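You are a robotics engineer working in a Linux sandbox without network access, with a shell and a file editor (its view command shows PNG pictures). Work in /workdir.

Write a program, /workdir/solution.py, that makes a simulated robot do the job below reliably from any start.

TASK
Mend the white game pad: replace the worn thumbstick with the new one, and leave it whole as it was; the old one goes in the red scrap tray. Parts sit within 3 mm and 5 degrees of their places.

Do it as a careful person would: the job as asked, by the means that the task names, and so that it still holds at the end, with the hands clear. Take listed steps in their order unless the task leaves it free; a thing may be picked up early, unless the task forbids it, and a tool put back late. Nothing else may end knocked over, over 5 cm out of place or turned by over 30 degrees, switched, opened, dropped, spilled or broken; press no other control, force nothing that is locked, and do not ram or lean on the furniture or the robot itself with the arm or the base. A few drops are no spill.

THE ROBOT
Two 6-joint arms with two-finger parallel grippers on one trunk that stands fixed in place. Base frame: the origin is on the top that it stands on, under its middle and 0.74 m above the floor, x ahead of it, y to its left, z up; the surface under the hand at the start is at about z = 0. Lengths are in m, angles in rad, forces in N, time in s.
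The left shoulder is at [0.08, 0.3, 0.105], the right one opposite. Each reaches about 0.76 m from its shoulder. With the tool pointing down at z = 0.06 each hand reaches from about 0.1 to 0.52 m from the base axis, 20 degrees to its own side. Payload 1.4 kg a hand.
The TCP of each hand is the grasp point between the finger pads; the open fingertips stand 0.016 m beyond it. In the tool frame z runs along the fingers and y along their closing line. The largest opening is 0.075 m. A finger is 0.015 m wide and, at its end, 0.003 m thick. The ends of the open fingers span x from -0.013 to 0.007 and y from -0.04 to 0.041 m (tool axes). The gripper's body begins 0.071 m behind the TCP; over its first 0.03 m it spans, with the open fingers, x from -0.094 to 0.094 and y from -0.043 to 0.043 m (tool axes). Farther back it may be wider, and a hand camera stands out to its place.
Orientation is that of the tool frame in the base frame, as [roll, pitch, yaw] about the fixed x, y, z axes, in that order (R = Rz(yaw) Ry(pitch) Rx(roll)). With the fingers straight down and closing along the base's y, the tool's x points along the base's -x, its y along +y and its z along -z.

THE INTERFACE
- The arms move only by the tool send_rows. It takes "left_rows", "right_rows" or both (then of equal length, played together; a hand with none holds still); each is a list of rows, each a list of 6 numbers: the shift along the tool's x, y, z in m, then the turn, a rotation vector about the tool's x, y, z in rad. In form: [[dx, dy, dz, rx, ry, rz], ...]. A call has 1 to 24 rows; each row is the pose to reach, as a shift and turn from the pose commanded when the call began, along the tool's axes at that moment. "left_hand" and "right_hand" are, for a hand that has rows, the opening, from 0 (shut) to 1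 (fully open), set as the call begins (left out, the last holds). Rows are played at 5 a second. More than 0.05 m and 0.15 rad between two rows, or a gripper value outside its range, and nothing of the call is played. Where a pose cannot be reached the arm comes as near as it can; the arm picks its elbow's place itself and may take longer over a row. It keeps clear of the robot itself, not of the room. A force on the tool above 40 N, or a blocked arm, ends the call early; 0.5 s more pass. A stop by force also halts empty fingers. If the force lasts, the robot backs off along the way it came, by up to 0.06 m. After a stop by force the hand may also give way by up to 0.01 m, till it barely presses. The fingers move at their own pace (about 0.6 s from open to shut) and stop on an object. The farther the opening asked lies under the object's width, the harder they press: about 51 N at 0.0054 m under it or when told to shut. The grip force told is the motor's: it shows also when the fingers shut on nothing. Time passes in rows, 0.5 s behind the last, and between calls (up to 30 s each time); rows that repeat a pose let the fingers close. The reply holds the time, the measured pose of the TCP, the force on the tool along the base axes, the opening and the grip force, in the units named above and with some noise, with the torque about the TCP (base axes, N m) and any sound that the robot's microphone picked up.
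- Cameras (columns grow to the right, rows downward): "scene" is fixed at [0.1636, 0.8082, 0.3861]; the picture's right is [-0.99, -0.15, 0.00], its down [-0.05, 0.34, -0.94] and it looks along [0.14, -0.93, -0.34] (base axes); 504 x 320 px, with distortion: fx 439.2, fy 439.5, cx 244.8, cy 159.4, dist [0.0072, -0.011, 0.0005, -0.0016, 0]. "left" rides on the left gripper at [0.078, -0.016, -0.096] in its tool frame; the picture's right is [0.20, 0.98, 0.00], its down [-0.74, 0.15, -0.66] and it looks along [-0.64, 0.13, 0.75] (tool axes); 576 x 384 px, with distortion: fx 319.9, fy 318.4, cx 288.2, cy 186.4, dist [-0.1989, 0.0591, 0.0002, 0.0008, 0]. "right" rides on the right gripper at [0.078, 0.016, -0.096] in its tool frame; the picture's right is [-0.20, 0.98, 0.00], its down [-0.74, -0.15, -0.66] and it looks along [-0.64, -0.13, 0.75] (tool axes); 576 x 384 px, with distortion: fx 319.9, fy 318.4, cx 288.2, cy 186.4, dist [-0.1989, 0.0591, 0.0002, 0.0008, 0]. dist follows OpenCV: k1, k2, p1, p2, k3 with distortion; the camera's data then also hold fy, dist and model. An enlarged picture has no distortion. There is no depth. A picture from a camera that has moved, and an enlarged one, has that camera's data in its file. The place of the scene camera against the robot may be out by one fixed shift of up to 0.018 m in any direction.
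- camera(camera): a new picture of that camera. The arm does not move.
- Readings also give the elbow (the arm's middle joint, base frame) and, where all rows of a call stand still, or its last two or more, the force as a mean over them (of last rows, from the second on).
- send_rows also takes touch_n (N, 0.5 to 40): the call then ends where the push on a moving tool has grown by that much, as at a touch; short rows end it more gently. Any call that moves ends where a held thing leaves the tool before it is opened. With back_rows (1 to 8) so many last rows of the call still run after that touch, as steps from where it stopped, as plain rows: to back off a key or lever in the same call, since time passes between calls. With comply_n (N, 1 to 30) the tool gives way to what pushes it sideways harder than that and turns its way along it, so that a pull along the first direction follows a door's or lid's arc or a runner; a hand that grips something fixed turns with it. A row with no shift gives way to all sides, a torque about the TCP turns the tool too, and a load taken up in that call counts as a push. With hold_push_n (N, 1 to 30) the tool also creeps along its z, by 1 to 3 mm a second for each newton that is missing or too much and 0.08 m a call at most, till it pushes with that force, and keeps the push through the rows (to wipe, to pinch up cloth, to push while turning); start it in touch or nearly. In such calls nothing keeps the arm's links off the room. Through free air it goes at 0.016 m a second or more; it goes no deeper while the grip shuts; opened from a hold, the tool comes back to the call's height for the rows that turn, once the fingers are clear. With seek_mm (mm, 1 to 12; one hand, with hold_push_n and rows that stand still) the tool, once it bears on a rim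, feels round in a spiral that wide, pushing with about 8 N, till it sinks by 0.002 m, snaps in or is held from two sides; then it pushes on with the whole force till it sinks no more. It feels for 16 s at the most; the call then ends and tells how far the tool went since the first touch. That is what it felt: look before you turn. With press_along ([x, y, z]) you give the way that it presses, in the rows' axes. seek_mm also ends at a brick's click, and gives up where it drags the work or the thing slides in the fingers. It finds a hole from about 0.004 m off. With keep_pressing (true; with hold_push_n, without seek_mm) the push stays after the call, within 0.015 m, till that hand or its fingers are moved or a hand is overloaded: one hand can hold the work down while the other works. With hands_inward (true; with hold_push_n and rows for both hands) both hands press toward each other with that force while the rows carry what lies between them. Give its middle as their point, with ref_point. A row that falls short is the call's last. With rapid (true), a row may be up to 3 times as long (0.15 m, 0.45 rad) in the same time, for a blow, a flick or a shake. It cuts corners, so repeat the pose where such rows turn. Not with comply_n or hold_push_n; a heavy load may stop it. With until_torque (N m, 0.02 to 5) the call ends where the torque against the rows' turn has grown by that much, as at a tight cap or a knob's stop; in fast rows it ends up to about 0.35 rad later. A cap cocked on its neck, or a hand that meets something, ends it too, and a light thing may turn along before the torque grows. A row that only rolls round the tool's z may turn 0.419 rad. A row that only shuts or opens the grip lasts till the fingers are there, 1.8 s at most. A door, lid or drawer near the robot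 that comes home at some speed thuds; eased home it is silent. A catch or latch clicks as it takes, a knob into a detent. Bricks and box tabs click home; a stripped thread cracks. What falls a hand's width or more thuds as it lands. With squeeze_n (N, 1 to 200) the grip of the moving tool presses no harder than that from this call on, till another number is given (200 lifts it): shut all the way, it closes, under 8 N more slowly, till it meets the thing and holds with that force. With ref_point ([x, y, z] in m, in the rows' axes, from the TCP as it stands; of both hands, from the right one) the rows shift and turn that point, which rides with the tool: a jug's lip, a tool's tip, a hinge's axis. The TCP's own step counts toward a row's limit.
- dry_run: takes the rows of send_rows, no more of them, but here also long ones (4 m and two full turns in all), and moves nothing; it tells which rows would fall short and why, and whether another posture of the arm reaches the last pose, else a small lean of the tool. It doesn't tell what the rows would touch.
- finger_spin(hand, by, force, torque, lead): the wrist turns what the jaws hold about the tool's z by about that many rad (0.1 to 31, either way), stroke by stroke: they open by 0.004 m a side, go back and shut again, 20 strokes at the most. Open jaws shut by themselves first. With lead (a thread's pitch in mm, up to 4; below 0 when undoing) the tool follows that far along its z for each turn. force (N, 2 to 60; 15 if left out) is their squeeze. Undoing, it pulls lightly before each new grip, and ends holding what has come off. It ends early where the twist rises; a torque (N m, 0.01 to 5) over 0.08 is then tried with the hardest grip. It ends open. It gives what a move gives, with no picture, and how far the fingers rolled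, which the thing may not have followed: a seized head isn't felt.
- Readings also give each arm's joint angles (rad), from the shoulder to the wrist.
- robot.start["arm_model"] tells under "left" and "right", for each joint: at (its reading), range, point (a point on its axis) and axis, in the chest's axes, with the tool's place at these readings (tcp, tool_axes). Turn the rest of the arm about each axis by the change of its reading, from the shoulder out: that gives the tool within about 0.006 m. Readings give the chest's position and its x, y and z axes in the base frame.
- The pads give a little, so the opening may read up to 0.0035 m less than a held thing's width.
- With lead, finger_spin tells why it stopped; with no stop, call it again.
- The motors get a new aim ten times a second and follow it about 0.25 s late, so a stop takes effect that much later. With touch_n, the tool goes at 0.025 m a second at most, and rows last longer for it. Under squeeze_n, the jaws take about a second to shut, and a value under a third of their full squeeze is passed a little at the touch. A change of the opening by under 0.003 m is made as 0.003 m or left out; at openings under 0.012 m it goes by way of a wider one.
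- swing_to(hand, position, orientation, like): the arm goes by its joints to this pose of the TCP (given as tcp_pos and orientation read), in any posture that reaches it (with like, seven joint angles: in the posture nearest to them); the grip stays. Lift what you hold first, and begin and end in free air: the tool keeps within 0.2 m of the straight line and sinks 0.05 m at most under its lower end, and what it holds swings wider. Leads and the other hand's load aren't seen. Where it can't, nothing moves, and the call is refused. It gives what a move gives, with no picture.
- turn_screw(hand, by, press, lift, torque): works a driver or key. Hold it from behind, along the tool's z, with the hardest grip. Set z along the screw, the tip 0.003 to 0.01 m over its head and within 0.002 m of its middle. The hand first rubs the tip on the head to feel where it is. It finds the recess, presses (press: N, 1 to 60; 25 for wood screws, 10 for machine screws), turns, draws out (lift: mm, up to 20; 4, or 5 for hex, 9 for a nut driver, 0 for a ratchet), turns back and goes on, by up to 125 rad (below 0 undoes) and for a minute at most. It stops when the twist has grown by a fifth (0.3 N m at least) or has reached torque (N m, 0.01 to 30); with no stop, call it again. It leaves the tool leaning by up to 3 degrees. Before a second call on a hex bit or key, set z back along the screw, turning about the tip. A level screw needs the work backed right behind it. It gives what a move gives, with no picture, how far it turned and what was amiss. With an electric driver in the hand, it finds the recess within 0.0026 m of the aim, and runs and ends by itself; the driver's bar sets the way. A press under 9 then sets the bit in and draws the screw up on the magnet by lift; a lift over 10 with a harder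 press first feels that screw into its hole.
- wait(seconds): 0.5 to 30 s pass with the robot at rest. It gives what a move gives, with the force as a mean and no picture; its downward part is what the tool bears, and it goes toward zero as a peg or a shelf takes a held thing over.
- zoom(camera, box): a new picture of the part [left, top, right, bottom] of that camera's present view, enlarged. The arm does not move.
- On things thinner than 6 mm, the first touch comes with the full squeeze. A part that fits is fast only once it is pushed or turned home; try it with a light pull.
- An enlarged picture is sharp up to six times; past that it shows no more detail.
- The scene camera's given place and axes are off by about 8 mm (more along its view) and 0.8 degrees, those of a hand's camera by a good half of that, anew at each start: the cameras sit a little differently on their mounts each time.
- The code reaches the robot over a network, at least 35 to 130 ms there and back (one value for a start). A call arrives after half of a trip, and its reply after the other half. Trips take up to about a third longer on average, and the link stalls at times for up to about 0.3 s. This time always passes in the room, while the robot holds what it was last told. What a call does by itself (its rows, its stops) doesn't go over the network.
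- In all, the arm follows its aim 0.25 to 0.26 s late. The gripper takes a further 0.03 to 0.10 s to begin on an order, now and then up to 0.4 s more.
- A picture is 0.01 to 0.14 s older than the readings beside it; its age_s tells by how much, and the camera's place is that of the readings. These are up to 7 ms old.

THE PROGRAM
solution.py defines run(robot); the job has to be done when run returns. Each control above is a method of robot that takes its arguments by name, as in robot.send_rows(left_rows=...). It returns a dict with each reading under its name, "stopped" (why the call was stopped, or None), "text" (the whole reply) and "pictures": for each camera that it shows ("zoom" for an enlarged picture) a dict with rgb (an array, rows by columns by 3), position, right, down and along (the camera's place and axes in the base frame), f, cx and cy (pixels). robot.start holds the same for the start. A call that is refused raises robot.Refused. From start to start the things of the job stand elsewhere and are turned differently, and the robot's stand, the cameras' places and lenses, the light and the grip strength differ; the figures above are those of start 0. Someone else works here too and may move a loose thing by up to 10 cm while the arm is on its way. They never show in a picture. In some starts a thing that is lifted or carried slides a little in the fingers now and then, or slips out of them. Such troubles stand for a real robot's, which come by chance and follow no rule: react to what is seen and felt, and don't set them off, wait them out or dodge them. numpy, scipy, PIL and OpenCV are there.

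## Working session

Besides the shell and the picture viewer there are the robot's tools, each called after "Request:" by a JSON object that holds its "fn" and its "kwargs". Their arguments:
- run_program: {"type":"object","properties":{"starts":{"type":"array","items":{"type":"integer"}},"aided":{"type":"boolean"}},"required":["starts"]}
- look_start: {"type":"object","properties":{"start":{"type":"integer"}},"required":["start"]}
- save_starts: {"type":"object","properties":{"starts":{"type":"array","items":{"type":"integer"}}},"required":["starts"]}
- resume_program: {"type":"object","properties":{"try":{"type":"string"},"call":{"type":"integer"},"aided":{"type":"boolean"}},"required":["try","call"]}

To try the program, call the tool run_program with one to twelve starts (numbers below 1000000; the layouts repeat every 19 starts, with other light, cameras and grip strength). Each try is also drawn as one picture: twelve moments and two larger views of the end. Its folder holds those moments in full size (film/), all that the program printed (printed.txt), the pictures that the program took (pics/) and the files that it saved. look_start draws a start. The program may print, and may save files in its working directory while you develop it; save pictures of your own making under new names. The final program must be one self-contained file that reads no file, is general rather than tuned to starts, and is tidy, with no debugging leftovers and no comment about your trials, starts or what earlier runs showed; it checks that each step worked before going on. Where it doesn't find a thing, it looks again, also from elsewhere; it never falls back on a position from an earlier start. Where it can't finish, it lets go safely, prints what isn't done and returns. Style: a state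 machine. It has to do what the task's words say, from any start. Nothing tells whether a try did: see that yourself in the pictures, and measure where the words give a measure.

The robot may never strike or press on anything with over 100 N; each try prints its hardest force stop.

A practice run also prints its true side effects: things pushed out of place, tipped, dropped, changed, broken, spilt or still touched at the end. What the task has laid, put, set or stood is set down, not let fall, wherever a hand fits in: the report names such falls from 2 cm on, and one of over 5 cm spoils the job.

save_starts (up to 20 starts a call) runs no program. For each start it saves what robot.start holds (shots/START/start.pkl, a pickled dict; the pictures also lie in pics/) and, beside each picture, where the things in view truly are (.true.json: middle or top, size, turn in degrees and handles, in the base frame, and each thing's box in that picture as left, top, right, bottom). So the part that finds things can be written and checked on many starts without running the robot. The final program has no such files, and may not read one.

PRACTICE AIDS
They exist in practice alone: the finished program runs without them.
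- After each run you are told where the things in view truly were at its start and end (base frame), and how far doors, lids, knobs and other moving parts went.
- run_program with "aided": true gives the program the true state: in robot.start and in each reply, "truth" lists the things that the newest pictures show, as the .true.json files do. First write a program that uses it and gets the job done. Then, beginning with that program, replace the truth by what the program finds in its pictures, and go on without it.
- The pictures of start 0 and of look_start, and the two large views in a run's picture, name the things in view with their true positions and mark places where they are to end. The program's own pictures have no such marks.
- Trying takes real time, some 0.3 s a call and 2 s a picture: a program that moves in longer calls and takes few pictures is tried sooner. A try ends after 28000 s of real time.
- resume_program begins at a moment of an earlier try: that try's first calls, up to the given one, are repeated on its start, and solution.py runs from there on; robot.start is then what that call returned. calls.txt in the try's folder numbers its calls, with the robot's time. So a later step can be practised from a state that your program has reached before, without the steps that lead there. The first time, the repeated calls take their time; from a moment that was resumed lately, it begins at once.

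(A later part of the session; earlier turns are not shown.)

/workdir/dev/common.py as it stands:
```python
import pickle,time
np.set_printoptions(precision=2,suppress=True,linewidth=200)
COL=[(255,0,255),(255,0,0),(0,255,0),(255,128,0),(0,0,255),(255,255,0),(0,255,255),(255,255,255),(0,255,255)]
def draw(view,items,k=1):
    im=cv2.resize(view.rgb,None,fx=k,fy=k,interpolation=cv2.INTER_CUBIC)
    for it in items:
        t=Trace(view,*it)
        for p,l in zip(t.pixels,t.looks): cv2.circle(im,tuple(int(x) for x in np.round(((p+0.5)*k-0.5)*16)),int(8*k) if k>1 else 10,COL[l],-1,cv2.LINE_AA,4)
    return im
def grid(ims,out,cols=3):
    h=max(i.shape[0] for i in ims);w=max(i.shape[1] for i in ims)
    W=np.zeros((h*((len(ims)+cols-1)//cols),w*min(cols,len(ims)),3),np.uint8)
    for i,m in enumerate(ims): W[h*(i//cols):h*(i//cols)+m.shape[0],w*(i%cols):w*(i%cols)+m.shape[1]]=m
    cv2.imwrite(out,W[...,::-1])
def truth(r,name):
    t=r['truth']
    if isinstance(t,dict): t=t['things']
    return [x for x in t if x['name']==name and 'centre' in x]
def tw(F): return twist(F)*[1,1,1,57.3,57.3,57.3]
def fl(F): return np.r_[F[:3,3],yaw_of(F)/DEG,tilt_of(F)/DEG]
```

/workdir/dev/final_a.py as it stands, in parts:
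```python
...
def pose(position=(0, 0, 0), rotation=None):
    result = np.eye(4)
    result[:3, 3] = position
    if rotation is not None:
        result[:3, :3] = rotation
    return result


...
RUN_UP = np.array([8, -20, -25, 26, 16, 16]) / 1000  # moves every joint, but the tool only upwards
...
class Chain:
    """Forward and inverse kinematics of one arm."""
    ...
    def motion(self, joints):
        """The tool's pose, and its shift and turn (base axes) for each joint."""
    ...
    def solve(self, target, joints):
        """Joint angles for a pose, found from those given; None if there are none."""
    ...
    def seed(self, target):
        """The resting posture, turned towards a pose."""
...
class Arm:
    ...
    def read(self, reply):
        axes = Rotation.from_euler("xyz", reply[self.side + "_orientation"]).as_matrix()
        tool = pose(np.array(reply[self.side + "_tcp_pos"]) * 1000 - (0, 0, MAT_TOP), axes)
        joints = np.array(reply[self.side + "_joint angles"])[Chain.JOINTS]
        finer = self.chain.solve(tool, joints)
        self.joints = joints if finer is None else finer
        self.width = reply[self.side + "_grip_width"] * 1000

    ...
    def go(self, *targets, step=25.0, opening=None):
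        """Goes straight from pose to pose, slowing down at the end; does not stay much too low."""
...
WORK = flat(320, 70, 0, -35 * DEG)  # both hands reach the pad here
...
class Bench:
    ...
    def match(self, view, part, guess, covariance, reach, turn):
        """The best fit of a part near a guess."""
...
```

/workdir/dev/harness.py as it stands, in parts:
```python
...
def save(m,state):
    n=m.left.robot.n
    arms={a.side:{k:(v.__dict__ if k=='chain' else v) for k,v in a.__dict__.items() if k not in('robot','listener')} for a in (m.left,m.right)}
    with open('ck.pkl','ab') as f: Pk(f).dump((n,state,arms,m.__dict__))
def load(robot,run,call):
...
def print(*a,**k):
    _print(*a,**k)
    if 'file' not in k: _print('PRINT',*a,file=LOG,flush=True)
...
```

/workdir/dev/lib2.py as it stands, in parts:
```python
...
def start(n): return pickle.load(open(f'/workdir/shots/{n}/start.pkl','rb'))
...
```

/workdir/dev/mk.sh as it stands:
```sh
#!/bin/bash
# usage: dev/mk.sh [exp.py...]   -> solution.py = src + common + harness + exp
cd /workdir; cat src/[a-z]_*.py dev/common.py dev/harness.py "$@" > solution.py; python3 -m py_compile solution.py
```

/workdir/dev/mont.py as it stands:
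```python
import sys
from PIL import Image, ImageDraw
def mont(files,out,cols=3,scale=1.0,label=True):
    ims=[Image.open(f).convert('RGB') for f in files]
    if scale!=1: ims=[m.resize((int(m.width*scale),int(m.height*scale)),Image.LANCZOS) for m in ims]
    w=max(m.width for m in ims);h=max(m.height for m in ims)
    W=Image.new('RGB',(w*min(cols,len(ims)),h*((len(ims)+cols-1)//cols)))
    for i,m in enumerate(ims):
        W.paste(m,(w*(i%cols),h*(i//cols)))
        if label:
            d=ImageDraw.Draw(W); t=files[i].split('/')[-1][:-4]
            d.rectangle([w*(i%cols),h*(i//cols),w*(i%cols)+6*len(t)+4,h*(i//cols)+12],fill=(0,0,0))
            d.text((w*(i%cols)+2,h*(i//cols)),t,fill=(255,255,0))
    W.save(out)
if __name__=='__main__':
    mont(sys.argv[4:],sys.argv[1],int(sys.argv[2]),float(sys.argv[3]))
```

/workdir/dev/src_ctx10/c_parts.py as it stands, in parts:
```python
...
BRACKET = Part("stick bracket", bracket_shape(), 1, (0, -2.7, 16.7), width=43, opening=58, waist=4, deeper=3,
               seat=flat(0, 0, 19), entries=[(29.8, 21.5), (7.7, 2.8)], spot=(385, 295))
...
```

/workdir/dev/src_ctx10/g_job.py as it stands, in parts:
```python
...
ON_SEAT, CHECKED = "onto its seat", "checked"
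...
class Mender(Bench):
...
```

View /workdir/dev/m.png

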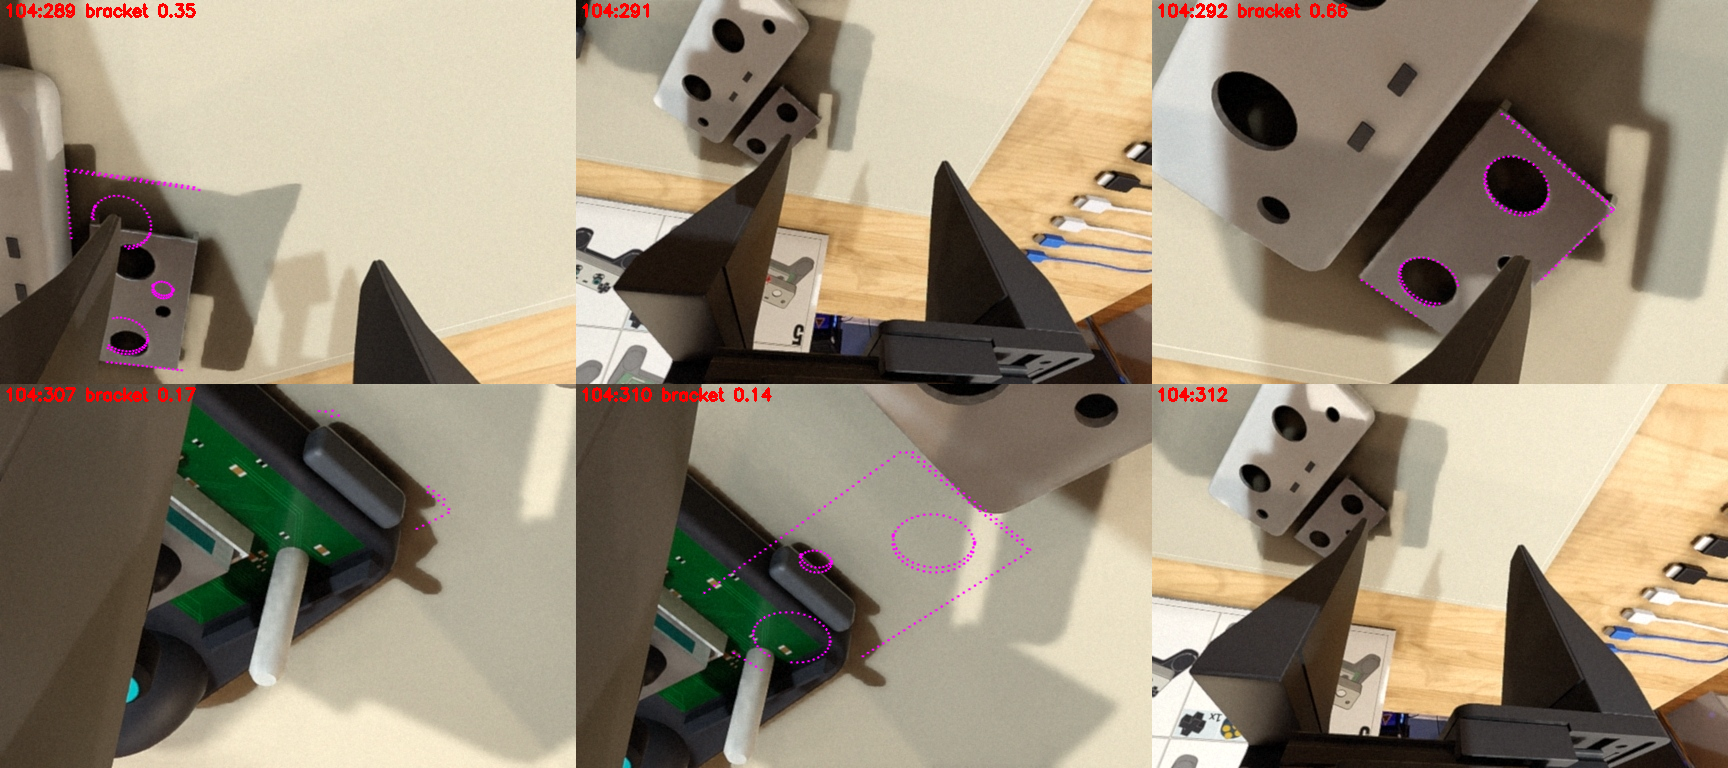

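View /workdir/dev/m2.png

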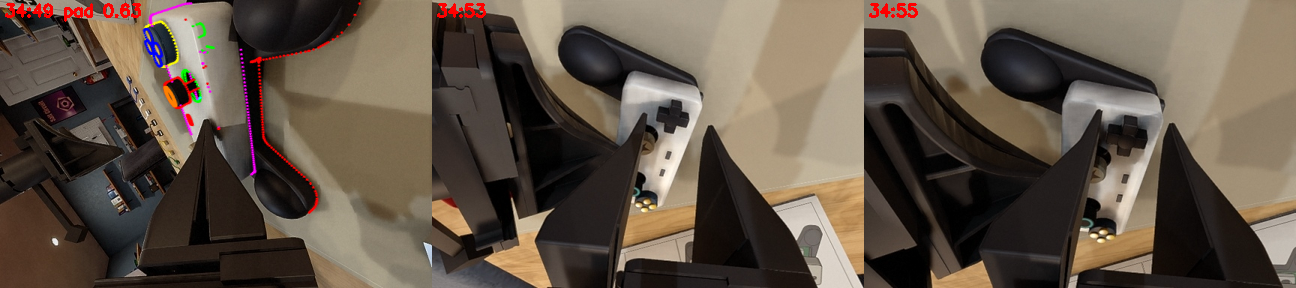

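```bash
cd /workdir && ls runs/080_start121/pics | grep png | tr '\n' ' ' | sed 's/_zoom.png//g' | cut -c1-1500; echo; grep -c zoom runs/080_start121/calls.txt; cat > dev/zp.py <<'E'
import sys,glob,os
sys.path.insert(0,'/workdir/dev')
from PIL import Image, ImageDraw
run,out,cols,scale=sys.argv[1],sys.argv[2],int(sys.argv[3]),float(sys.argv[4])
calls=[int(l.split()[0]) for l in open(f'runs/{run}/calls.txt') if l.split()[-1]=='zoom']
files=sorted(glob.glob(f'runs/{run}/pics/*_zoom.png'),key=lambda f:int(os.path.basename(f).split('_')[0]))
print(len(calls),len(files))
M=dict(zip(calls,files))
ims=[(c,Image.open(M[int(c)]).convert('RGB')) for c in sys.argv[5:]]
w,h=int(576*scale),int(384*scale)
W=Image.new('RGB',(w*min(cols,len(ims)),h*((len(ims)+cols-1)//cols)))
for i,(c,m) in enumerate(ims):
    W.paste(m.resize((w,h),Image.LANCZOS),(w*(i%cols),h*(i//cols)));ImageDraw.Draw(W).text((w*(i%cols)+2,h*(i//cols)),c,fill=(255,0,0))
W.save(out)
E
rm -f dev/m.png dev/m2.png; python3 dev/zp.py 080_start121 dev/m.png 3 0.75 313 315 317 322 323 324 338 339 341 344 345 356;  python3 dev/zp.py 080_start114 dev/m2.png 2 0.75 260 264
```

```text
000_left.png 000_right.png 000_scene.png 002 004 008 009 014 015 018 019 024 025 028 030 038 047 055 058 060 065 068 073 074 077 078 081 091 094 097 102 103 105 106 110 119 126 129 131 136 138 146 147 149 150 153 161 164 167 169 179 180 182 183 186 195 203 204 206 210 211 221 222 228 229 230 231 233 234 236 237 241 248 252 253 255 256 258 260 263 264 266 267 271 279 284 286 288 290 292 297 298 307 312 315 317 322 323 324 327 328 335 336 338 339 344 345 348 349 351 354 356 358 363 364 365 380 381 383 384 387 388 399 400 402 403 421 422 424 425 445 446 448 449 477 478 481 482 490 491 492 493 503 504 512 513 514 515 519 520 527 528 529 530 532 533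 535 536 540 549 552 553 558 559 562 563 564 566 567 573 574 576 577 578 580 581 582 583 585 586 587 588 589 592 593 595 596 599 600 601 603 604 605 606 607 609 610 611 612 613 616 617 618 619 623 624 625 626 627 629 630 631 632 633 635 636 637 638 639 643 644 645 646 647 649 650 652 654 655 656 657 659 660 661 663 664 665 667 668 670 671 672 673 674 676 677 678 681 682 683 684 685 688 689 690 691 692 698 699 701 702 703 705 706 711 712 715 716 717 718 720 721 722 724 725 726 728 729 730 731 734 735 736 737 738 741 742 744 745 747 748 749 750 751 754 755 756 759 760 761 762 763 765 766 767 768 769 772 773 774 775 776 779 780 781 783 784 785 788 789 790 791 793 794 795 797 798 799 801 802 804 805 806 807 808 810 811 812 815 816 817 818 819 822 823 824 825 826 832 833 835 836 837 838 839 841 842 844 845 846 849 850 851 853 854 856 857 858

450
450 450
209 209
```

View /workdir/dev/m.png

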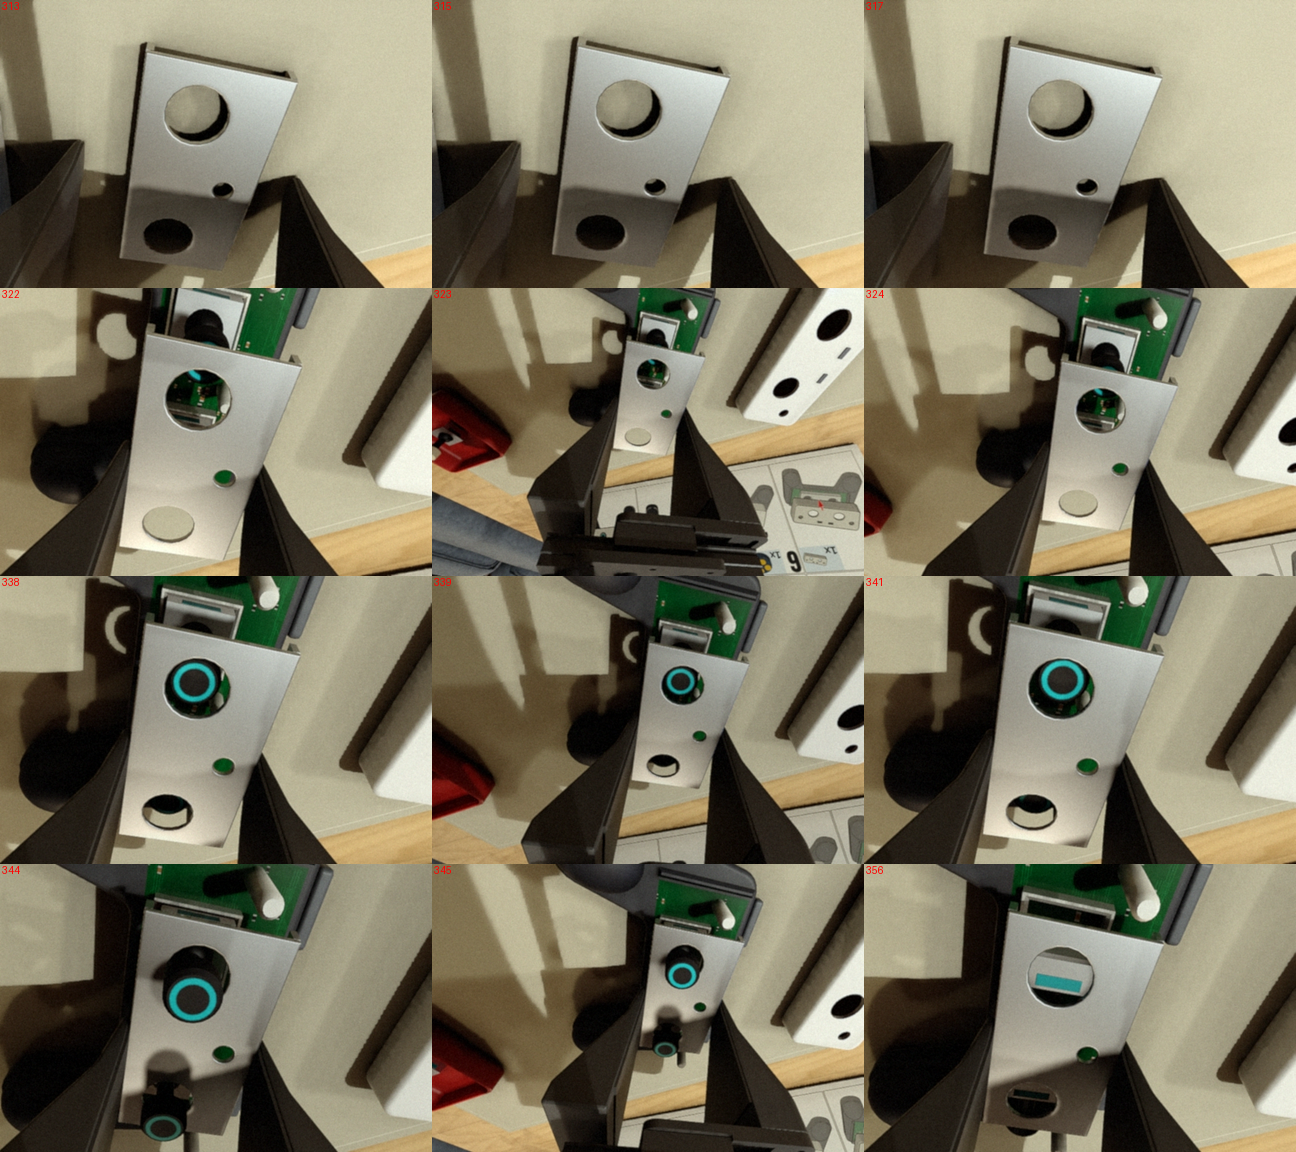

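View /workdir/dev/m2.png

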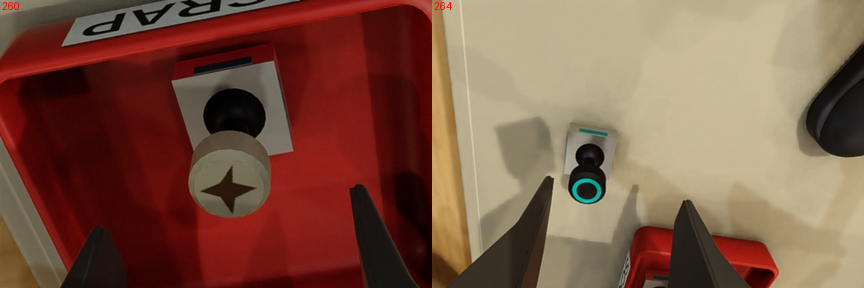

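```bash
cd /workdir && cat > dev/x_stop.py <<'E'
_rec=Mender.state_recover
Mender.state_recover=lambda s:None
_nx=Mender.state_next
def _n2(s):
    last=s.steps[0]==(BRACKET,ON_SEAT);r=_nx(s)
    return None if last else r
Mender.state_next=_n2
E
dev/mk.sh dev/x_stop.py; sed -n 344,362p runs/080_start121/calls.txt | tr '\n' ';'
```

```text
344 617.4 s zoom;345 617.6 s zoom;346 620.6 s send_rows;347 623.2 s send_rows;348 625.9 s send_rows;349 628.5 s send_rows;350 631.2 s send_rows;351 633.9 s send_rows;352 636.5 s send_rows;353 639.4 s send_rows;354 642.0 s send_rows;355 644.7 s send_rows;356 644.8 s zoom;357 645.0 s zoom;358 648.8 s send_rows;359 648.9 s zoom;360 649.1 s zoom;361 652.1 s send_rows;362 654.8 s send_rows;
```

Request:
{"fn": "run_program", "kwargs": {"starts": [121]}}

```text
start 121: the program ran to its end; ended at 622 s after 369 calls; force stops 0; side effects: none; picture: runs/081_start121/film.png
truly, at the start (base frame, m): game pad body middle [0.312, 0.186, 0.029], turned -42.0 degrees; thumbstick middle [0.225, -0.095, 0.027], turned -90.0 degrees; thumbstick middle [0.342, 0.18, 0.041], turned -42.0 degrees; face plate middle [0.327, 0.203, 0.033], turned -42.0 degrees; direction cross middle [0.295, 0.243, 0.051], turned -42.0 degrees; button disc middle [0.371, 0.175, 0.052], turned -42.0 degrees; worn thumbstick middle [0.303, 0.215, 0.041], turned -42.0 degrees; red scrap tray middle [0.305, -0.19, 0.019], turned -90.0 degrees; beige work mat middle [0.305, 0.065, 0.003], turned -90.0 degrees; white usb plug middle [0.386, 0.55, 0.006], turned -180.0 degrees; white usb plug middle [0.424, 0.55, 0.006], turned 180.0 degrees; black video plug middle [0.349, 0.55, 0.006], turned 180.0 degrees; blue usb plug middle [0.461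, 0.55, 0.006], turned -180.0 degrees; black video plug middle [0.311, 0.55, 0.006], turned -180.0 degrees; blue usb plug middle [0.499, 0.55, 0.006], turned 180.0 degrees; yellow network plug middle [0.274, 0.548, 0.007], turned 180.0 degrees
truly, at the end (base frame, m): game pad body middle [0.312, 0.056, 0.029], turned -35.0 degrees; thumbstick middle [0.3, 0.083, 0.041], turned -125.0 degrees; thumbstick middle [0.343, 0.053, 0.041], turned -35.0 degrees; stick bracket middle [0.323, 0.073, 0.029], turned -35.0 degrees; lock cap middle [0.272, 0.307, 0.011], turned -35.0 degrees; face plate middle [0.363, 0.192, 0.019], turned -34.0 degrees; direction cross middle [0.252, 0.186, 0.011], turned -33.0 degrees; button disc middle [0.272, 0.247, 0.011], turned -34.0 degrees; worn thumbstick middle [0.303, -0.192, 0.031], turned -91.0 degrees; red scrap tray top [0.305, -0.189, 0.01], turned -90.0 degrees; beige work mat middle [0.305, 0.066, 0.003], turned -90.0 degrees; red scrap tray middle [0.305, -0.189, 0.019], turned -90.0 degrees; game pad leaflet middle [0.606, 0.052, 0.133], turned -95.0 degrees
Done: new thumbstick aside
Done: game pad to the work place
Done: direction cross aside
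Done: button disc aside
Done: face plate aside
Done: lock cap aside
Done: stick bracket aside
Done: sound thumbstick checked
Done: worn thumbstick into the tray
Done: new thumbstick onto its seat
Done: sound thumbstick checked
Done: stick bracket onto its seat
```

```bash
cd /workdir; python3 dev/lg.py 081_start121 320 375 -v | cut -c1-170
```

```text
081_start121
#321 l bracket 0.69 len 100 d [1.1 0.2 0.4 0. -0.2 0.1]
land [-0.3 0.2 -2.7 -0.1 -0. -0.1] lead [-11. 25. 21. -28. -20. -12.]
#323 l bracket 0.68 len 100 d [0.1 0. -0. -0.1 0. -0.]
land [1.5 0.3 -2.6 -0.3 -0. -0.1] lead [-10. 30. 20. -30. -21. -13.]
#325 l bracket 0.69 len 100 d [-0. 0.3 -0.1 -0. 0. 0.]
grip (0, 45) w 43.0
[327] CARRY t=553
INHAND bracket 0.74 [-0.4 0.1 0.8 0. 0.6 -0.]
#331 l pad 0.56 len 49 d [-4.7 1.5 3.6 0.2 0.4 -0.3]
#332 l pad 0.58 len 49 d [-0.4 0.3 -0. 0.1 0.1 0.2]
[332] FIT t=559
land [0. -1.9 4. -0.1 -0.1 -0.1] lead [-13. 29. 14. -23. -22. -16.]
land [-1.9 -0.4 2. 0.2 0. 0.] lead [-12. 25. 16. -22. -21. -15.]
land [-0.1 1.1 1.4 -0.1 0.3 0.1] lead [-11. 23. 16. -22. -21. -13.]
land [-0. -1.4 -0.1 -0.1 -0.1 -0.1] lead [-13. 23. 16. -22. -22. -16.]
land [2.5 -0.7 2.8 0.2 0.2 -0.1] lead [-14. 25. 10. -17. -20. -16.]
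land [0.8 0.5 -0.8 0.2 0.1 0.2] lead [-12. 26. 10. -18. -18. -13.]
land [1.1 -0.3 2.5 -0.1 0.7 0.2] lead [-13. 22. 10. -20. -19. -13.]
land [-0.7 -0.1 0.2 -0.1 -0.1 -0.2] lead [-13. 22. 11. -19. -20. -15.]
land [-0.7 0.8 -0.6 -0.1 -0.3 0.1] lead [-13. 23. 10. -18. -20. -14.]
land [-1.1 -0.8 -1.8 -0. -0.2 0.] lead [-14. 23. 14. -20. -21. -14.]
land [1. 0.3 2. -0. 0.2 -0.1] lead [-14. 22. 11. -19. -21. -15.]
land [0.3 0.1 -0.8 -0. -0.2 -0.1] lead [-14. 24. 9. -18. -21. -15.]
INHAND bracket 0.70 [-0.1 -0. 0.1 -0.1 0.1 -0.]
#346 l pad 0.59 len 45 d [1. -0.2 0. 0.1 -0.1 0.1]
MEASURE [-0.5 0.3 34.2 -0.3 -1. -0.]
land [-0.4 0.1 0.7 -0.1 -0.3 -0.1] lead [-14. 26. 6. -13. -22. -16.]
INHAND bracket 0.70 [-0.1 -0. 0.1 -0.1 0.1 -0.1]
#349 l pad 0.60 len 44 d [0. -0.1 -0.2 -0. 0. 0.]
MEASURE [1.2 0.1 32.8 -0.1 -1.2 0.]
from z 70.2
dip 17.3 z 53.5 [-1. -0.6 2.1]
INHAND bracket 0.61 [-0.1 -0.1 0.1 -0.1 0. -0.]
#352 l pad 0.60 len 49 d [-0.1 0. -0.5 0. 0.1 -0.1]
MEASURE [-2.1 1.2 16.7 -0.4 1.9 0.1]
land [-0.6 0.1 -1.6 0.4 -0. 0.] lead [-12. 26. 9. -16. -19. -14.]
INHAND bracket 0.58 [0.4 0. -0.6 0.1 -0.4 0.]
#355 l pad 0.61 len 47 d [0.7 0.5 -0.3 -0.2 -0.1 0.]
MEASURE [1.5 -0.7 12.5 -0.3 -1.3 -0.1]
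land [-0.6 -0.6 -1.1 -0.3 -0. -0.1] lead [-14. 25. 12. -18. -21. -16.]
land [-0.7 0.7 0.5 -0.1 0.1 -0.1] lead [-13. 23. 14. -19. -22. -16.]
land [0.5 -0.2 1.5 0.2 -0.1 -0.1] lead [-13. 24. 10. -15. -20. -16.]
INHAND bracket 0.61 [0.1 0.1 -0.1 0. -0.1 0.1]
#360 l pad 0.57 len 48 d [-0.4 -0.6 0.6 -0.1 0.2 -0.1]
MEASURE [1.1 0.2 8.9 -0.2 -1.4 0.3]
from z 46.9
dip 13.9 z 36.0 [-2.3 0.5 4.7]
INHAND bracket 0.73 [0.2 0.1 0.4 0.3 0.5 0.1]
#363 l pad 0.55 len 49 d [0.2 -0.3 -0.4 -0.1 0.2 -0.]
MEASURE [0.2 0.5 -1.2 -0.1 0.4 0.3]
[363] RELEASE t=614
strain left 0 [0.1 0.7 0.2 -0. 0.2 -0.1] [-1.5 1.3 0.4]
grip (58,) w 57.9
[367] INSPECT t=621
#368 l pad 0.59 len 90 d [-0.8 1.7 -0.8 -0. 0.6 0.3]
#369 l bracket 0.73 len 81 d [-0.3 0.2 -0.7 0.2 -1. -0.]
OFF stick bracket [0.4 -0.7 1.]
[369] NEXT t=621
PRINT Done: stick bracket onto its seat
```

```bash
cd /workdir && cat > dev/t80.py <<'E'
import glob,re,json,pickle,numpy as np
exec(open('dev/final_a.py').read())
np.set_printoptions(precision=1,suppress=True,linewidth=200)
s=pickle.load(open('shots/0/start.pkl','rb'))
ch=Chain(s['arm_model']['left'],s['chest position'])
t=WORK@BRACKET.seat@pose((0,0,11))@BRACKET.grasp
q=ch.solve(t,ch.seed(t));J=ch.motion(q)[1]
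print('J z',J[2],'runup',J@RUN_UP,'per joint',J[2]*RUN_UP)
print((J[:3]).round(0))
for n in (383,384,387,388,399,402,421,424,445):
    try: print(n,np.array(json.load(open(f'runs/080_start121/pics/{n}_zoom.json'))['position'])*1000)
    except Exception as e: print(n,e)
rows=[]
for f in sorted(glob.glob('runs/0[4-8]*_start*/log.txt')):
    L=open(f).read().split('\n')
    for i,l in enumerate(L):
        if re.match(r"\[\d+\] FIT \('stick bracket'",l):
            j=i+1
            while j<len(L) and not L[j].startswith('['): j+=1
            seg=L[i+1:j];k=[a for a,x in enumerate(seg) if x.strip().startswith('dip')]
            if not k: continue
            m=[x for x in seg[k[0]:] if 'MEASURE' in x]
            if not m: continue
            v=np.array(m[0].split('[')[1].split(']')[0].split(),float)
            lands=[np.array(x.split('[')[1].split(']')[0].split(),float) for x in seg[k[0]:(k[1] if len(k)>1 else None)] if x.strip().startswith('land')]
            rows.append((f.split('/')[1],v,len(k),len(lands),np.array(lands) if lands else np.zeros((1,6)),L[j][:30] if j<len(L) else ''))
H=np.array([r[1] for r in rows]);print(len(rows),'height pct',np.percentile(H[:,2],[0,10,50,90,100]),'xy',H[:,:2].mean(0),H[:,:2].std(0))
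print('dips',np.bincount([r[2] for r in rows]),'lands',np.bincount([r[3] for r in rows]))
A=np.vstack([r[4] for r in rows]);print(A.mean(0),A.std(0),np.percentile(A[:,2],[0,1,10,90,99,100]))
for r in rows:
    if r[2]!=2 or 'RELEASE' not in r[5]: print(r[0],r[1],r[2],r[3],r[5])
E
python3 dev/t80.py
```

```text
J z [  -0.  -327.4 -204.3   43.7   -4.7   -0. ] runup [ 1.  -1.9 12.7 -0.  -0.   0. ] per joint [-0.   6.5  5.1  1.1 -0.1 -0. ]
[[-232.  -39. -215. -181.  109.  -25.]
 [-258.   34.  188.  158.  125.  -36.]
 [  -0. -327. -204.   44.   -5.   -0.]]
383 [248.2 107.3 171.1]
384 [248.3 107.3 170.8]
387 [251.8 106.9 158. ]
388 [251.9 107.  158. ]
399 [248.3 108.8 148.5]
402 [249.1 108.6 148. ]
421 [246.9 110.  146.3]
424 [247.6 110.1 146. ]
445 [247.5 109.6 146.2]
94 height pct [11.9 13.8 16.1 23.4 29.2] xy [-1.9  0.3] [0.7 0.4]
dips [ 0  1 88  0  3  0  1  0  0  0  0  0  1] lands [ 1 13 16 14 15  7  7  6  6  4  2  1  0  0  1  0  0  0  0  0  0  1]
[0.  0.  0.1 0.  0.  0. ] [1.  0.6 1.5 0.2 0.4 0.1] [-9.2 -5.4 -1.1  1.7  4.1  6.3]
041_start48 [-0.7 -0.2 28.2 -0.1  0.6 -0.1] 1 21 [315] RECOVER ('stick bracket'
041_start48 [ 0.  -0.5 29.2 -0.  -0.3  0. ] 12 0 [416] RECOVER ('stick bracket'
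042_start48 [-2.6  0.  16.5  0.1  1.6 -0.6] 6 2 [357] RELEASE ('stick bracket'
042_start51 [-1.9  0.7 16.   0.1  2.6 -0.1] 4 7 [334] RELEASE ('stick bracket'
044_start54 [-2.4  0.9 13.7 -0.4  2.4 -0.1] 4 2 [490] RELEASE ('stick bracket'
078_start108 [-2.2  0.5 16.  -0.2  2.1 -0.2] 4 8 [372] RELEASE ('stick bracket'
```

```bash
cd /workdir && cat > solution.py <<'E'
def run(robot):
    s=robot.start
    print(s['time'],s['left_tcp_pos'],s['left_orientation'],s['left_contact_force'],s['left_joint angles'])
    robot.zoom(camera='left',box=[140,40,440,240])
    robot.zoom(camera='scene',box=[160,110,340,230])
E
```

```text
(no output)
```

Request:
{"fn": "resume_program", "kwargs": {"try": "080_start121", "call": 346}}

```text
start 121: the program ran to its end; ended at 621 s after 2 calls; force stops 0; side effects: gamepad bracket is still touched; picture: runs/082_start121/film.png
truly, at the start (base frame, m): game pad body middle [0.312, 0.186, 0.029], turned -42.0 degrees; thumbstick middle [0.225, -0.095, 0.027], turned -90.0 degrees; thumbstick middle [0.342, 0.18, 0.041], turned -42.0 degrees; face plate middle [0.327, 0.203, 0.033], turned -42.0 degrees; direction cross middle [0.295, 0.243, 0.051], turned -42.0 degrees; button disc middle [0.371, 0.175, 0.052], turned -42.0 degrees; worn thumbstick middle [0.303, 0.215, 0.041], turned -42.0 degrees; red scrap tray middle [0.305, -0.19, 0.019], turned -90.0 degrees; beige work mat middle [0.305, 0.065, 0.003], turned -90.0 degrees; white usb plug middle [0.386, 0.55, 0.006], turned -180.0 degrees; white usb plug middle [0.424, 0.55, 0.006], turned 180.0 degrees; black video plug middle [0.349, 0.55, 0.006], turned 180.0 degrees; blue usb plug middle [0.461, 0.55, 0.006], turned -180.0 degrees; black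 video plug middle [0.311, 0.55, 0.006], turned -180.0 degrees; blue usb plug middle [0.499, 0.55, 0.006], turned 180.0 degrees; yellow network plug middle [0.274, 0.548, 0.007], turned 180.0 degrees
truly, at the end (base frame, m): game pad body middle [0.308, 0.053, 0.029], turned -35.0 degrees; thumbstick middle [0.295, 0.081, 0.041], turned -125.0 degrees; thumbstick middle [0.338, 0.051, 0.041], turned -35.0 degrees; stick bracket middle [0.32, 0.069, 0.042], turned -35.0 degrees; lock cap middle [0.271, 0.305, 0.011], turned -35.0 degrees; face plate middle [0.362, 0.191, 0.019], turned -35.0 degrees; direction cross middle [0.251, 0.186, 0.011], turned -34.0 degrees; button disc middle [0.271, 0.248, 0.011], turned -35.0 degrees; worn thumbstick middle [0.303, -0.192, 0.031], turned -92.0 degrees; red scrap tray top [0.305, -0.19, 0.01], turned -90.0 degrees; beige work mat middle [0.305, 0.065, 0.003], turned -90.0 degrees; red scrap tray middle [0.305, -0.19, 0.019], turned -90.0 degrees; game pad leaflet middle [0.606, 0.052, 0.133], turned -95.0 degrees
620.6 [0.3232, 0.0722, 0.0547] [-3.117, 0.017, 2.522] [0.0, -1.2, 2.6] [0.693, 0.468, 0.0, 1.524, 1.131, 1.548, 0.073]
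```

Request:
{"fn": "resume_program", "kwargs": {"try": "080_start121", "call": 351}}

```text
start 121: the program ran to its end; ended at 634 s after 2 calls; force stops 0; side effects: gamepad bracket is still touched; picture: runs/083_start121/film.png
truly, at the start (base frame, m): game pad body middle [0.312, 0.186, 0.029], turned -42.0 degrees; thumbstick middle [0.225, -0.095, 0.027], turned -90.0 degrees; thumbstick middle [0.342, 0.18, 0.041], turned -42.0 degrees; face plate middle [0.327, 0.203, 0.033], turned -42.0 degrees; direction cross middle [0.295, 0.243, 0.051], turned -42.0 degrees; button disc middle [0.371, 0.175, 0.052], turned -42.0 degrees; worn thumbstick middle [0.303, 0.215, 0.041], turned -42.0 degrees; red scrap tray middle [0.305, -0.19, 0.019], turned -90.0 degrees; beige work mat middle [0.305, 0.065, 0.003], turned -90.0 degrees; white usb plug middle [0.386, 0.55, 0.006], turned -180.0 degrees; white usb plug middle [0.424, 0.55, 0.006], turned 180.0 degrees; black video plug middle [0.349, 0.55, 0.006], turned 180.0 degrees; blue usb plug middle [0.461, 0.55, 0.006], turned -180.0 degrees; black video plug middle [0.311, 0.55, 0.006], turned -180.0 degrees; blue usb plug middle [0.499, 0.55, 0.006], turned 180.0 degrees; yellow network plug middle [0.274, 0.548, 0.007], turned 180.0 degrees
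truly, at the end (base frame, m): game pad body middle [0.307, 0.053, 0.029], turned -35.0 degrees; thumbstick middle [0.309, 0.072, 0.032], turned -125.0 degrees; thumbstick middle [0.348, 0.044, 0.032], turned 146.0 degrees; stick bracket middle [0.319, 0.07, 0.042], turned -35.0 degrees; lock cap middle [0.271, 0.305, 0.01], turned -35.0 degrees; face plate middle [0.362, 0.191, 0.019], turned -35.0 degrees; direction cross middle [0.251, 0.186, 0.011], turned -34.0 degrees; button disc middle [0.271, 0.248, 0.011], turned -35.0 degrees; worn thumbstick middle [0.303, -0.192, 0.031], turned -92.0 degrees; red scrap tray top [0.305, -0.19, 0.01], turned -90.0 degrees; beige work mat middle [0.305, 0.065, 0.003], turned -90.0 degrees; red scrap tray middle [0.305, -0.19, 0.019], turned -90.0 degrees; game pad leaflet middle [0.606, 0.052, 0.133], turned -95.0 degrees
633.9 [0.3218, 0.0732, 0.0545] [-3.119, 0.014, 2.526] [1.7, -2.2, 6.8] [0.693, 0.464, 0.0, 1.529, 1.133, 1.548, 0.079]
```

Request:
{"fn": "resume_program", "kwargs": {"try": "080_start121", "call": 348}}

```text
start 121: the program ran to its end; ended at 626 s after 2 calls; force stops 0; side effects: gamepad bracket is still touched; picture: runs/084_start121/film.png
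truly, at the start (base frame, m): game pad body middle [0.312, 0.186, 0.029], turned -42.0 degrees; thumbstick middle [0.225, -0.095, 0.027], turned -90.0 degrees; thumbstick middle [0.342, 0.18, 0.041], turned -42.0 degrees; face plate middle [0.327, 0.203, 0.033], turned -42.0 degrees; direction cross middle [0.295, 0.243, 0.051], turned -42.0 degrees; button disc middle [0.371, 0.175, 0.052], turned -42.0 degrees; worn thumbstick middle [0.303, 0.215, 0.041], turned -42.0 degrees; red scrap tray middle [0.305, -0.19, 0.019], turned -90.0 degrees; beige work mat middle [0.305, 0.065, 0.003], turned -90.0 degrees; white usb plug middle [0.386, 0.55, 0.006], turned -180.0 degrees; white usb plug middle [0.424, 0.55, 0.006], turned 180.0 degrees; black video plug middle [0.349, 0.55, 0.006], turned 180.0 degrees; blue usb plug middle [0.461, 0.55, 0.006], turned -180.0 degrees; black video plug middle [0.311, 0.55, 0.006], turned -180.0 degrees; blue usb plug middle [0.499, 0.55, 0.006], turned 180.0 degrees; yellow network plug middle [0.274, 0.548, 0.007], turned 180.0 degrees
truly, at the end (base frame, m): game pad body middle [0.307, 0.053, 0.029], turned -35.0 degrees; thumbstick middle [0.308, 0.072, 0.032], turned -124.0 degrees; thumbstick middle [0.348, 0.044, 0.032], turned 47.0 degrees; stick bracket middle [0.317, 0.072, 0.042], turned -35.0 degrees; lock cap middle [0.271, 0.305, 0.011], turned -35.0 degrees; face plate middle [0.362, 0.191, 0.019], turned -35.0 degrees; direction cross middle [0.251, 0.186, 0.011], turned -34.0 degrees; button disc middle [0.271, 0.248, 0.011], turned -35.0 degrees; worn thumbstick middle [0.303, -0.192, 0.031], turned -92.0 degrees; red scrap tray top [0.305, -0.19, 0.01], turned -90.0 degrees; beige work mat middle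 [0.305, 0.065, 0.003], turned -90.0 degrees; red scrap tray middle [0.305, -0.19, 0.019], turned -90.0 degrees; game pad leaflet middle [0.606, 0.052, 0.133], turned -95.0 degrees
625.9 [0.3198, 0.0756, 0.0546] [-3.119, 0.0, 2.526] [1.5, -2.2, 5.8] [0.693, 0.466, 0.0, 1.529, 1.145, 1.548, 0.075]
```

Request:
{"fn": "resume_program", "kwargs": {"try": "080_start121", "call": 347}}

```text
start 121: the program ran to its end; ended at 624 s after 2 calls; force stops 0; side effects: gamepad bracket is still touched; picture: runs/085_start121/film.png
truly, at the start (base frame, m): game pad body middle [0.312, 0.186, 0.029], turned -42.0 degrees; thumbstick middle [0.225, -0.095, 0.027], turned -90.0 degrees; thumbstick middle [0.342, 0.18, 0.041], turned -42.0 degrees; face plate middle [0.327, 0.203, 0.033], turned -42.0 degrees; direction cross middle [0.295, 0.243, 0.051], turned -42.0 degrees; button disc middle [0.371, 0.175, 0.052], turned -42.0 degrees; worn thumbstick middle [0.303, 0.215, 0.041], turned -42.0 degrees; red scrap tray middle [0.305, -0.19, 0.019], turned -90.0 degrees; beige work mat middle [0.305, 0.065, 0.003], turned -90.0 degrees; white usb plug middle [0.386, 0.55, 0.006], turned -180.0 degrees; white usb plug middle [0.424, 0.55, 0.006], turned 180.0 degrees; black video plug middle [0.349, 0.55, 0.006], turned 180.0 degrees; blue usb plug middle [0.461, 0.55, 0.006], turned -180.0 degrees; black video plug middle [0.311, 0.55, 0.006], turned -180.0 degrees; blue usb plug middle [0.499, 0.55, 0.006], turned 180.0 degrees; yellow network plug middle [0.274, 0.548, 0.007], turned 180.0 degrees
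truly, at the end (base frame, m): game pad body middle [0.307, 0.053, 0.029], turned -35.0 degrees; thumbstick middle [0.298, 0.079, 0.04], turned -125.0 degrees; thumbstick middle [0.349, 0.043, 0.033], turned -35.0 degrees; stick bracket middle [0.329, 0.062, 0.047], turned -35.0 degrees; lock cap middle [0.271, 0.305, 0.01], turned -35.0 degrees; face plate middle [0.362, 0.191, 0.019], turned -35.0 degrees; direction cross middle [0.251, 0.186, 0.011], turned -34.0 degrees; button disc middle [0.271, 0.248, 0.011], turned -35.0 degrees; worn thumbstick middle [0.303, -0.192, 0.031], turned -92.0 degrees; red scrap tray top [0.305, -0.19, 0.01], turned -90.0 degrees; beige work mat middle [0.305, 0.065, 0.003], turned -90.0 degrees; red scrap tray middle [0.305, -0.19, 0.019], turned -90.0 degrees; game pad leaflet middle [0.606, 0.052, 0.133], turned -95.0 degrees
623.2 [0.331, 0.066, 0.0593] [-3.116, 0.071, 2.527] [-0.5, -1.1, 6.4] [0.693, 0.452, 0.0, 1.522, 1.096, 1.55, 0.079]
```

```bash
cd /workdir; ls runs/084_start121 runs/084_start121/pics runs/084_start121/film | head -40; tail -3 runs/084_start121/calls.txt; python3 dev/mont.py dev/m.png 2 1.0 $(ls runs/082_start121/pics/*_zoom.png | tail -2) $(ls runs/084_start121/pics/*_zoom.png | tail -2)
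```

```text
runs/084_start121:
calls.txt
film
film.png
pics
printed.txt
solution.py

runs/084_start121/film:
00_618s.png
01_618s.png
02_618s.png
03_618s.png
04_618s.png
05_618s.png
06_626s.png
07_626s.png
08_626s.png
09_626s.png
10_626s.png
11_626s.png

runs/084_start121/pics:
394_zoom.json
394_zoom.png
395_zoom.json
395_zoom.png
348 625.9 s send_rows
349 626.0 s zoom
350 626.1 s zoom
```

```bash
cd /workdir && cat > dev/t81.py <<'E'
import glob,re,json,pickle,numpy as np
exec(open('dev/final_a.py').read())
np.set_printoptions(precision=0,suppress=True,linewidth=200)
S=np.sign(RUN_UP);UPL=[];TR=[]
for d in sorted(glob.glob('runs/07[68]_start*'))+['runs/081_start121']:
    GO,PL=pickle.load(open(d+'/go.pkl','rb'))
    L=open(d+'/log.txt').read()
    n=[int(x) for x in re.findall(r"\[(\d+)\] RELEASE \('stick bracket'",L)]
    if not n: continue
    n0=[int(x) for x in re.findall(r"\[(\d+)\] FIT \('stick bracket'",L)][-1]
    # checkpoints
    class U(pickle.Unpickler):
        def persistent_load(s,i): return i
    f=open(d+'/ck.pkl','rb');ck={}
    try:
        while 1:
            c=U(f).load();ck[c[0]]=c[2]['left']
    except EOFError: pass
    a,b=ck[n0],ck[n[-1]]
    true=np.array([np.where(p[3]*S>0.02,p[4]-p[5],np.nan) for p in PL if p[1]=='left'])
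    down=np.array([np.where(p[3]*S<-0.004,p[4]-p[5],np.nan) for p in PL if p[1]=='left'])
    print(d[-8:],'up lead at fit',(a['sag']+S*a['friction'])*1e3,'at end',(b['sag']+S*b['friction'])*1e3,'true',np.nanmedian(true,0)*1e3,'sd',np.nanstd(true,0)*1e3,'down',np.nanmedian(down,0)*1e3)
E
python3 dev/t81.py 2>/dev/null
```

```text
start100 up lead at fit [ 10. -35. -18.  20.  23.  14.] at end [ 10. -38. -18.  24.  23.  14.] true [  7. -28. -19.  21.  18.  11.] sd [1. 6. 4. 4. 2. 3.] down [ -9.  21.  13. -20. -19. -13.]
start101 up lead at fit [ 11. -30. -21.  21.  22.  22.] at end [ 11. -36. -21.  21.  22.  22.] true [  7. -26. -20.  18.  18.  17.] sd [2. 6. 5. 5. 0. 3.] down [ -8.  22.  14. -20. -18. -17.]
_start90 up lead at fit [ 14. -34. -19.  22.  15.  17.] at end [ 14. -37. -21.  38.  20.  20.] true [ 10. -28. -22.  23.  18.  17.] sd [1. 6. 5. 4. 0. 4.] down [ -8.  24.  12. -19. -18. -16.]
_start91 up lead at fit [ 13. -31. -25.  22.  24.  22.] at end [ 13. -37. -34.  28.  24.  22.] true [  7. -26. -23.  20.  18.  17.] sd [2. 6. 6. 4. 1. 3.] down [ -7.  22.  15. -20. -20. -18.]
_start92 up lead at fit [  9. -32. -18.  13.  11.  16.] at end [  9. -44. -18.  13.  16.  18.] true [  6. -28. -18.  15.  20.  15.] sd [2. 7. 6. 4. 1. 4.] down [ -8.  21.  15. -18. -20. -17.]
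_start93 up lead at fit [ 11. -30. -32.  34.  17.  18.] at end [ 11. -32. -40.  41.  20.  18.] true [  9. -25. -23.  25.  14.  17.] sd [1. 5. 5. 4. 0. 2.] down [ -8.  22.  11. -19. -16. -14.]
_start94 up lead at fit [ 10. -32. -33.  30.  19.  13.] at end [ 10. -32. -33.  30.  19.  13.] true [  7. -25. -28.  24.  17.  12.] sd [2. 6. 6. 5. 0. 3.] down [-11.  24.   9. -15. -17. -14.]
_start96 up lead at fit [ 12. -31. -19.  17.  23.  16.] at end [ 12. -37. -19.  19.  26.  18.] true [  9. -26. -20.  17.  20.  15.] sd [2. 5. 4. 4. 0. 3.] down [ -9.  21.  14. -15. -19. -13.]
_start97 up lead at fit [  4. -33. -20.  29.  20.  14.] at end [  4. -38. -22.  31.  20.  14.] true [  6. -30. -22.  25.  nan  15.] sd [ 2.  6.  5.  4. nan  2.] down [ -7.  21.  12. -20. -14. -16.]
_start98 up lead at fit [ 13. -32. -29.  23.  16.  18.] at end [ 13. -36. -29.  23.  20.  18.] true [  9. -29. -22.  18.  18.  15.] sd [2. 4. 4. 3. 0. 3.] down [ -4.  23.  14. -17. -15.  -9.]
_start99 up lead at fit [ 10. -30. -30.  26.  21.  15.] at end [ 10. -30. -36.  26.  21.  15.] true [  8. -25. -21.  20.  19.  15.] sd [1. 6. 5. 4. 0. 3.] down [ -6.  24.  12. -20. -19. -15.]
start102 up lead at fit [ 15. -32. -24.  24.  19.  16.] at end [ 15. -37. -27.  27.  19.  18.] true [ 11. -28. -20.  21.  nan  13.] sd [ 1.  5.  4.  4. nan  2.] down [ -9.  21.  13. -17. -17. -13.]
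start103 up lead at fit [  8. -32. -23.  21.  18.  17.] at end [  8. -32. -23.  23.  20.  17.] true [  5. -26. -23.  19.  nan  16.] sd [ 1.  5.  5.  4. nan  2.] down [ -7.  24.  11. -15. -14. -16.]
start105 up lead at fit [ 10. -31. -27.  30.  22.  13.] at end [ 10. -38. -38.  36.  22.  13.] true [ 10. -24. -22.  22.  18.  15.] sd [3. 6. 6. 4. 4. 4.] down [-10.  23.  12. -21. -20. -17.]
start106 up lead at fit [ 11. -34. -27.  27.  20.  15.] at end [ 11. -34. -30.  30.  22.  18.] true [  8. -25. -24.  22.  21.  13.] sd [ 2.  6.  5. 13.  0.  2.] down [ -7.  23.  12. -16. -18. -11.]
start107 up lead at fit [ 10. -35. -21.  16.  22.  12.] at end [ 10. -35. -23.  16.  22.  15.] true [  7. -27. -23.  16.  19.  13.] sd [2. 6. 5. 4. 0. 3.] down [ -5.  24.  14. -15. -20. -12.]
start108 up lead at fit [ 10. -30. -22.  27.  15.  12.] at end [ 14. -41. -30.  33.  17.  20.] true [  6. -25. -26.  25.  15.  13.] sd [2. 6. 4. 4. 2. 2.] down [ -7.  22.  14. -21. -16. -17.]
start109 up lead at fit [ 13. -36. -20.  23.  10.  16.] at end [ 13. -38. -20.  28.  16.  20.] true [  9. -30. -20.  21.  15.  14.] sd [1. 6. 4. 4. 1. 2.] down [ -9.  22.  14. -19. -17. -15.]
start110 up lead at fit [ 11. -33. -28.  26.  22.  17.] at end [ 11. -39. -28.  30.  22.  17.] true [  8. -27. -24.  22.  18.  15.] sd [2. 7. 5. 4. 0. 2.] down [ -6.  23.  12. -17. -20. -17.]
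start111 up lead at fit [  9. -31. -22.  19.  12.  18.] at end [  9. -34. -22.  23.  15.  18.] true [  7. -27. -19.  16.  17.  15.] sd [1. 6. 4. 3. 3. 3.] down [ -7.  24.  12. -16. -19. -16.]
start112 up lead at fit [ 11. -34. -22.  28.  20.  15.] at end [ 11. -34. -22.  28.  20.  15.] true [  9. -25. -25.  27.  12.  17.] sd [2. 6. 4. 3. 0. 3.] down [ -8.  21.  12. -19. -15. -16.]
start113 up lead at fit [ 14. -33. -14.  17.  18.  16.] at end [ 14. -41. -21.  27.  18.  19.] true [  9. -29. -19.  18.  16.  13.] sd [2. 6. 4. 4. 0. 3.] down [ -9.  21.  18. -21. -17. -12.]
start121 up lead at fit [ 13. -30. -26.  23.  18.  13.] at end [ 15. -33. -33.  26.  25.  16.] true [ 10. -25. -24.  22.  16.  12.] sd [1. 5. 6. 5. 0. 3.] down [ -9.  22.  12. -18. -17. -13.]
```

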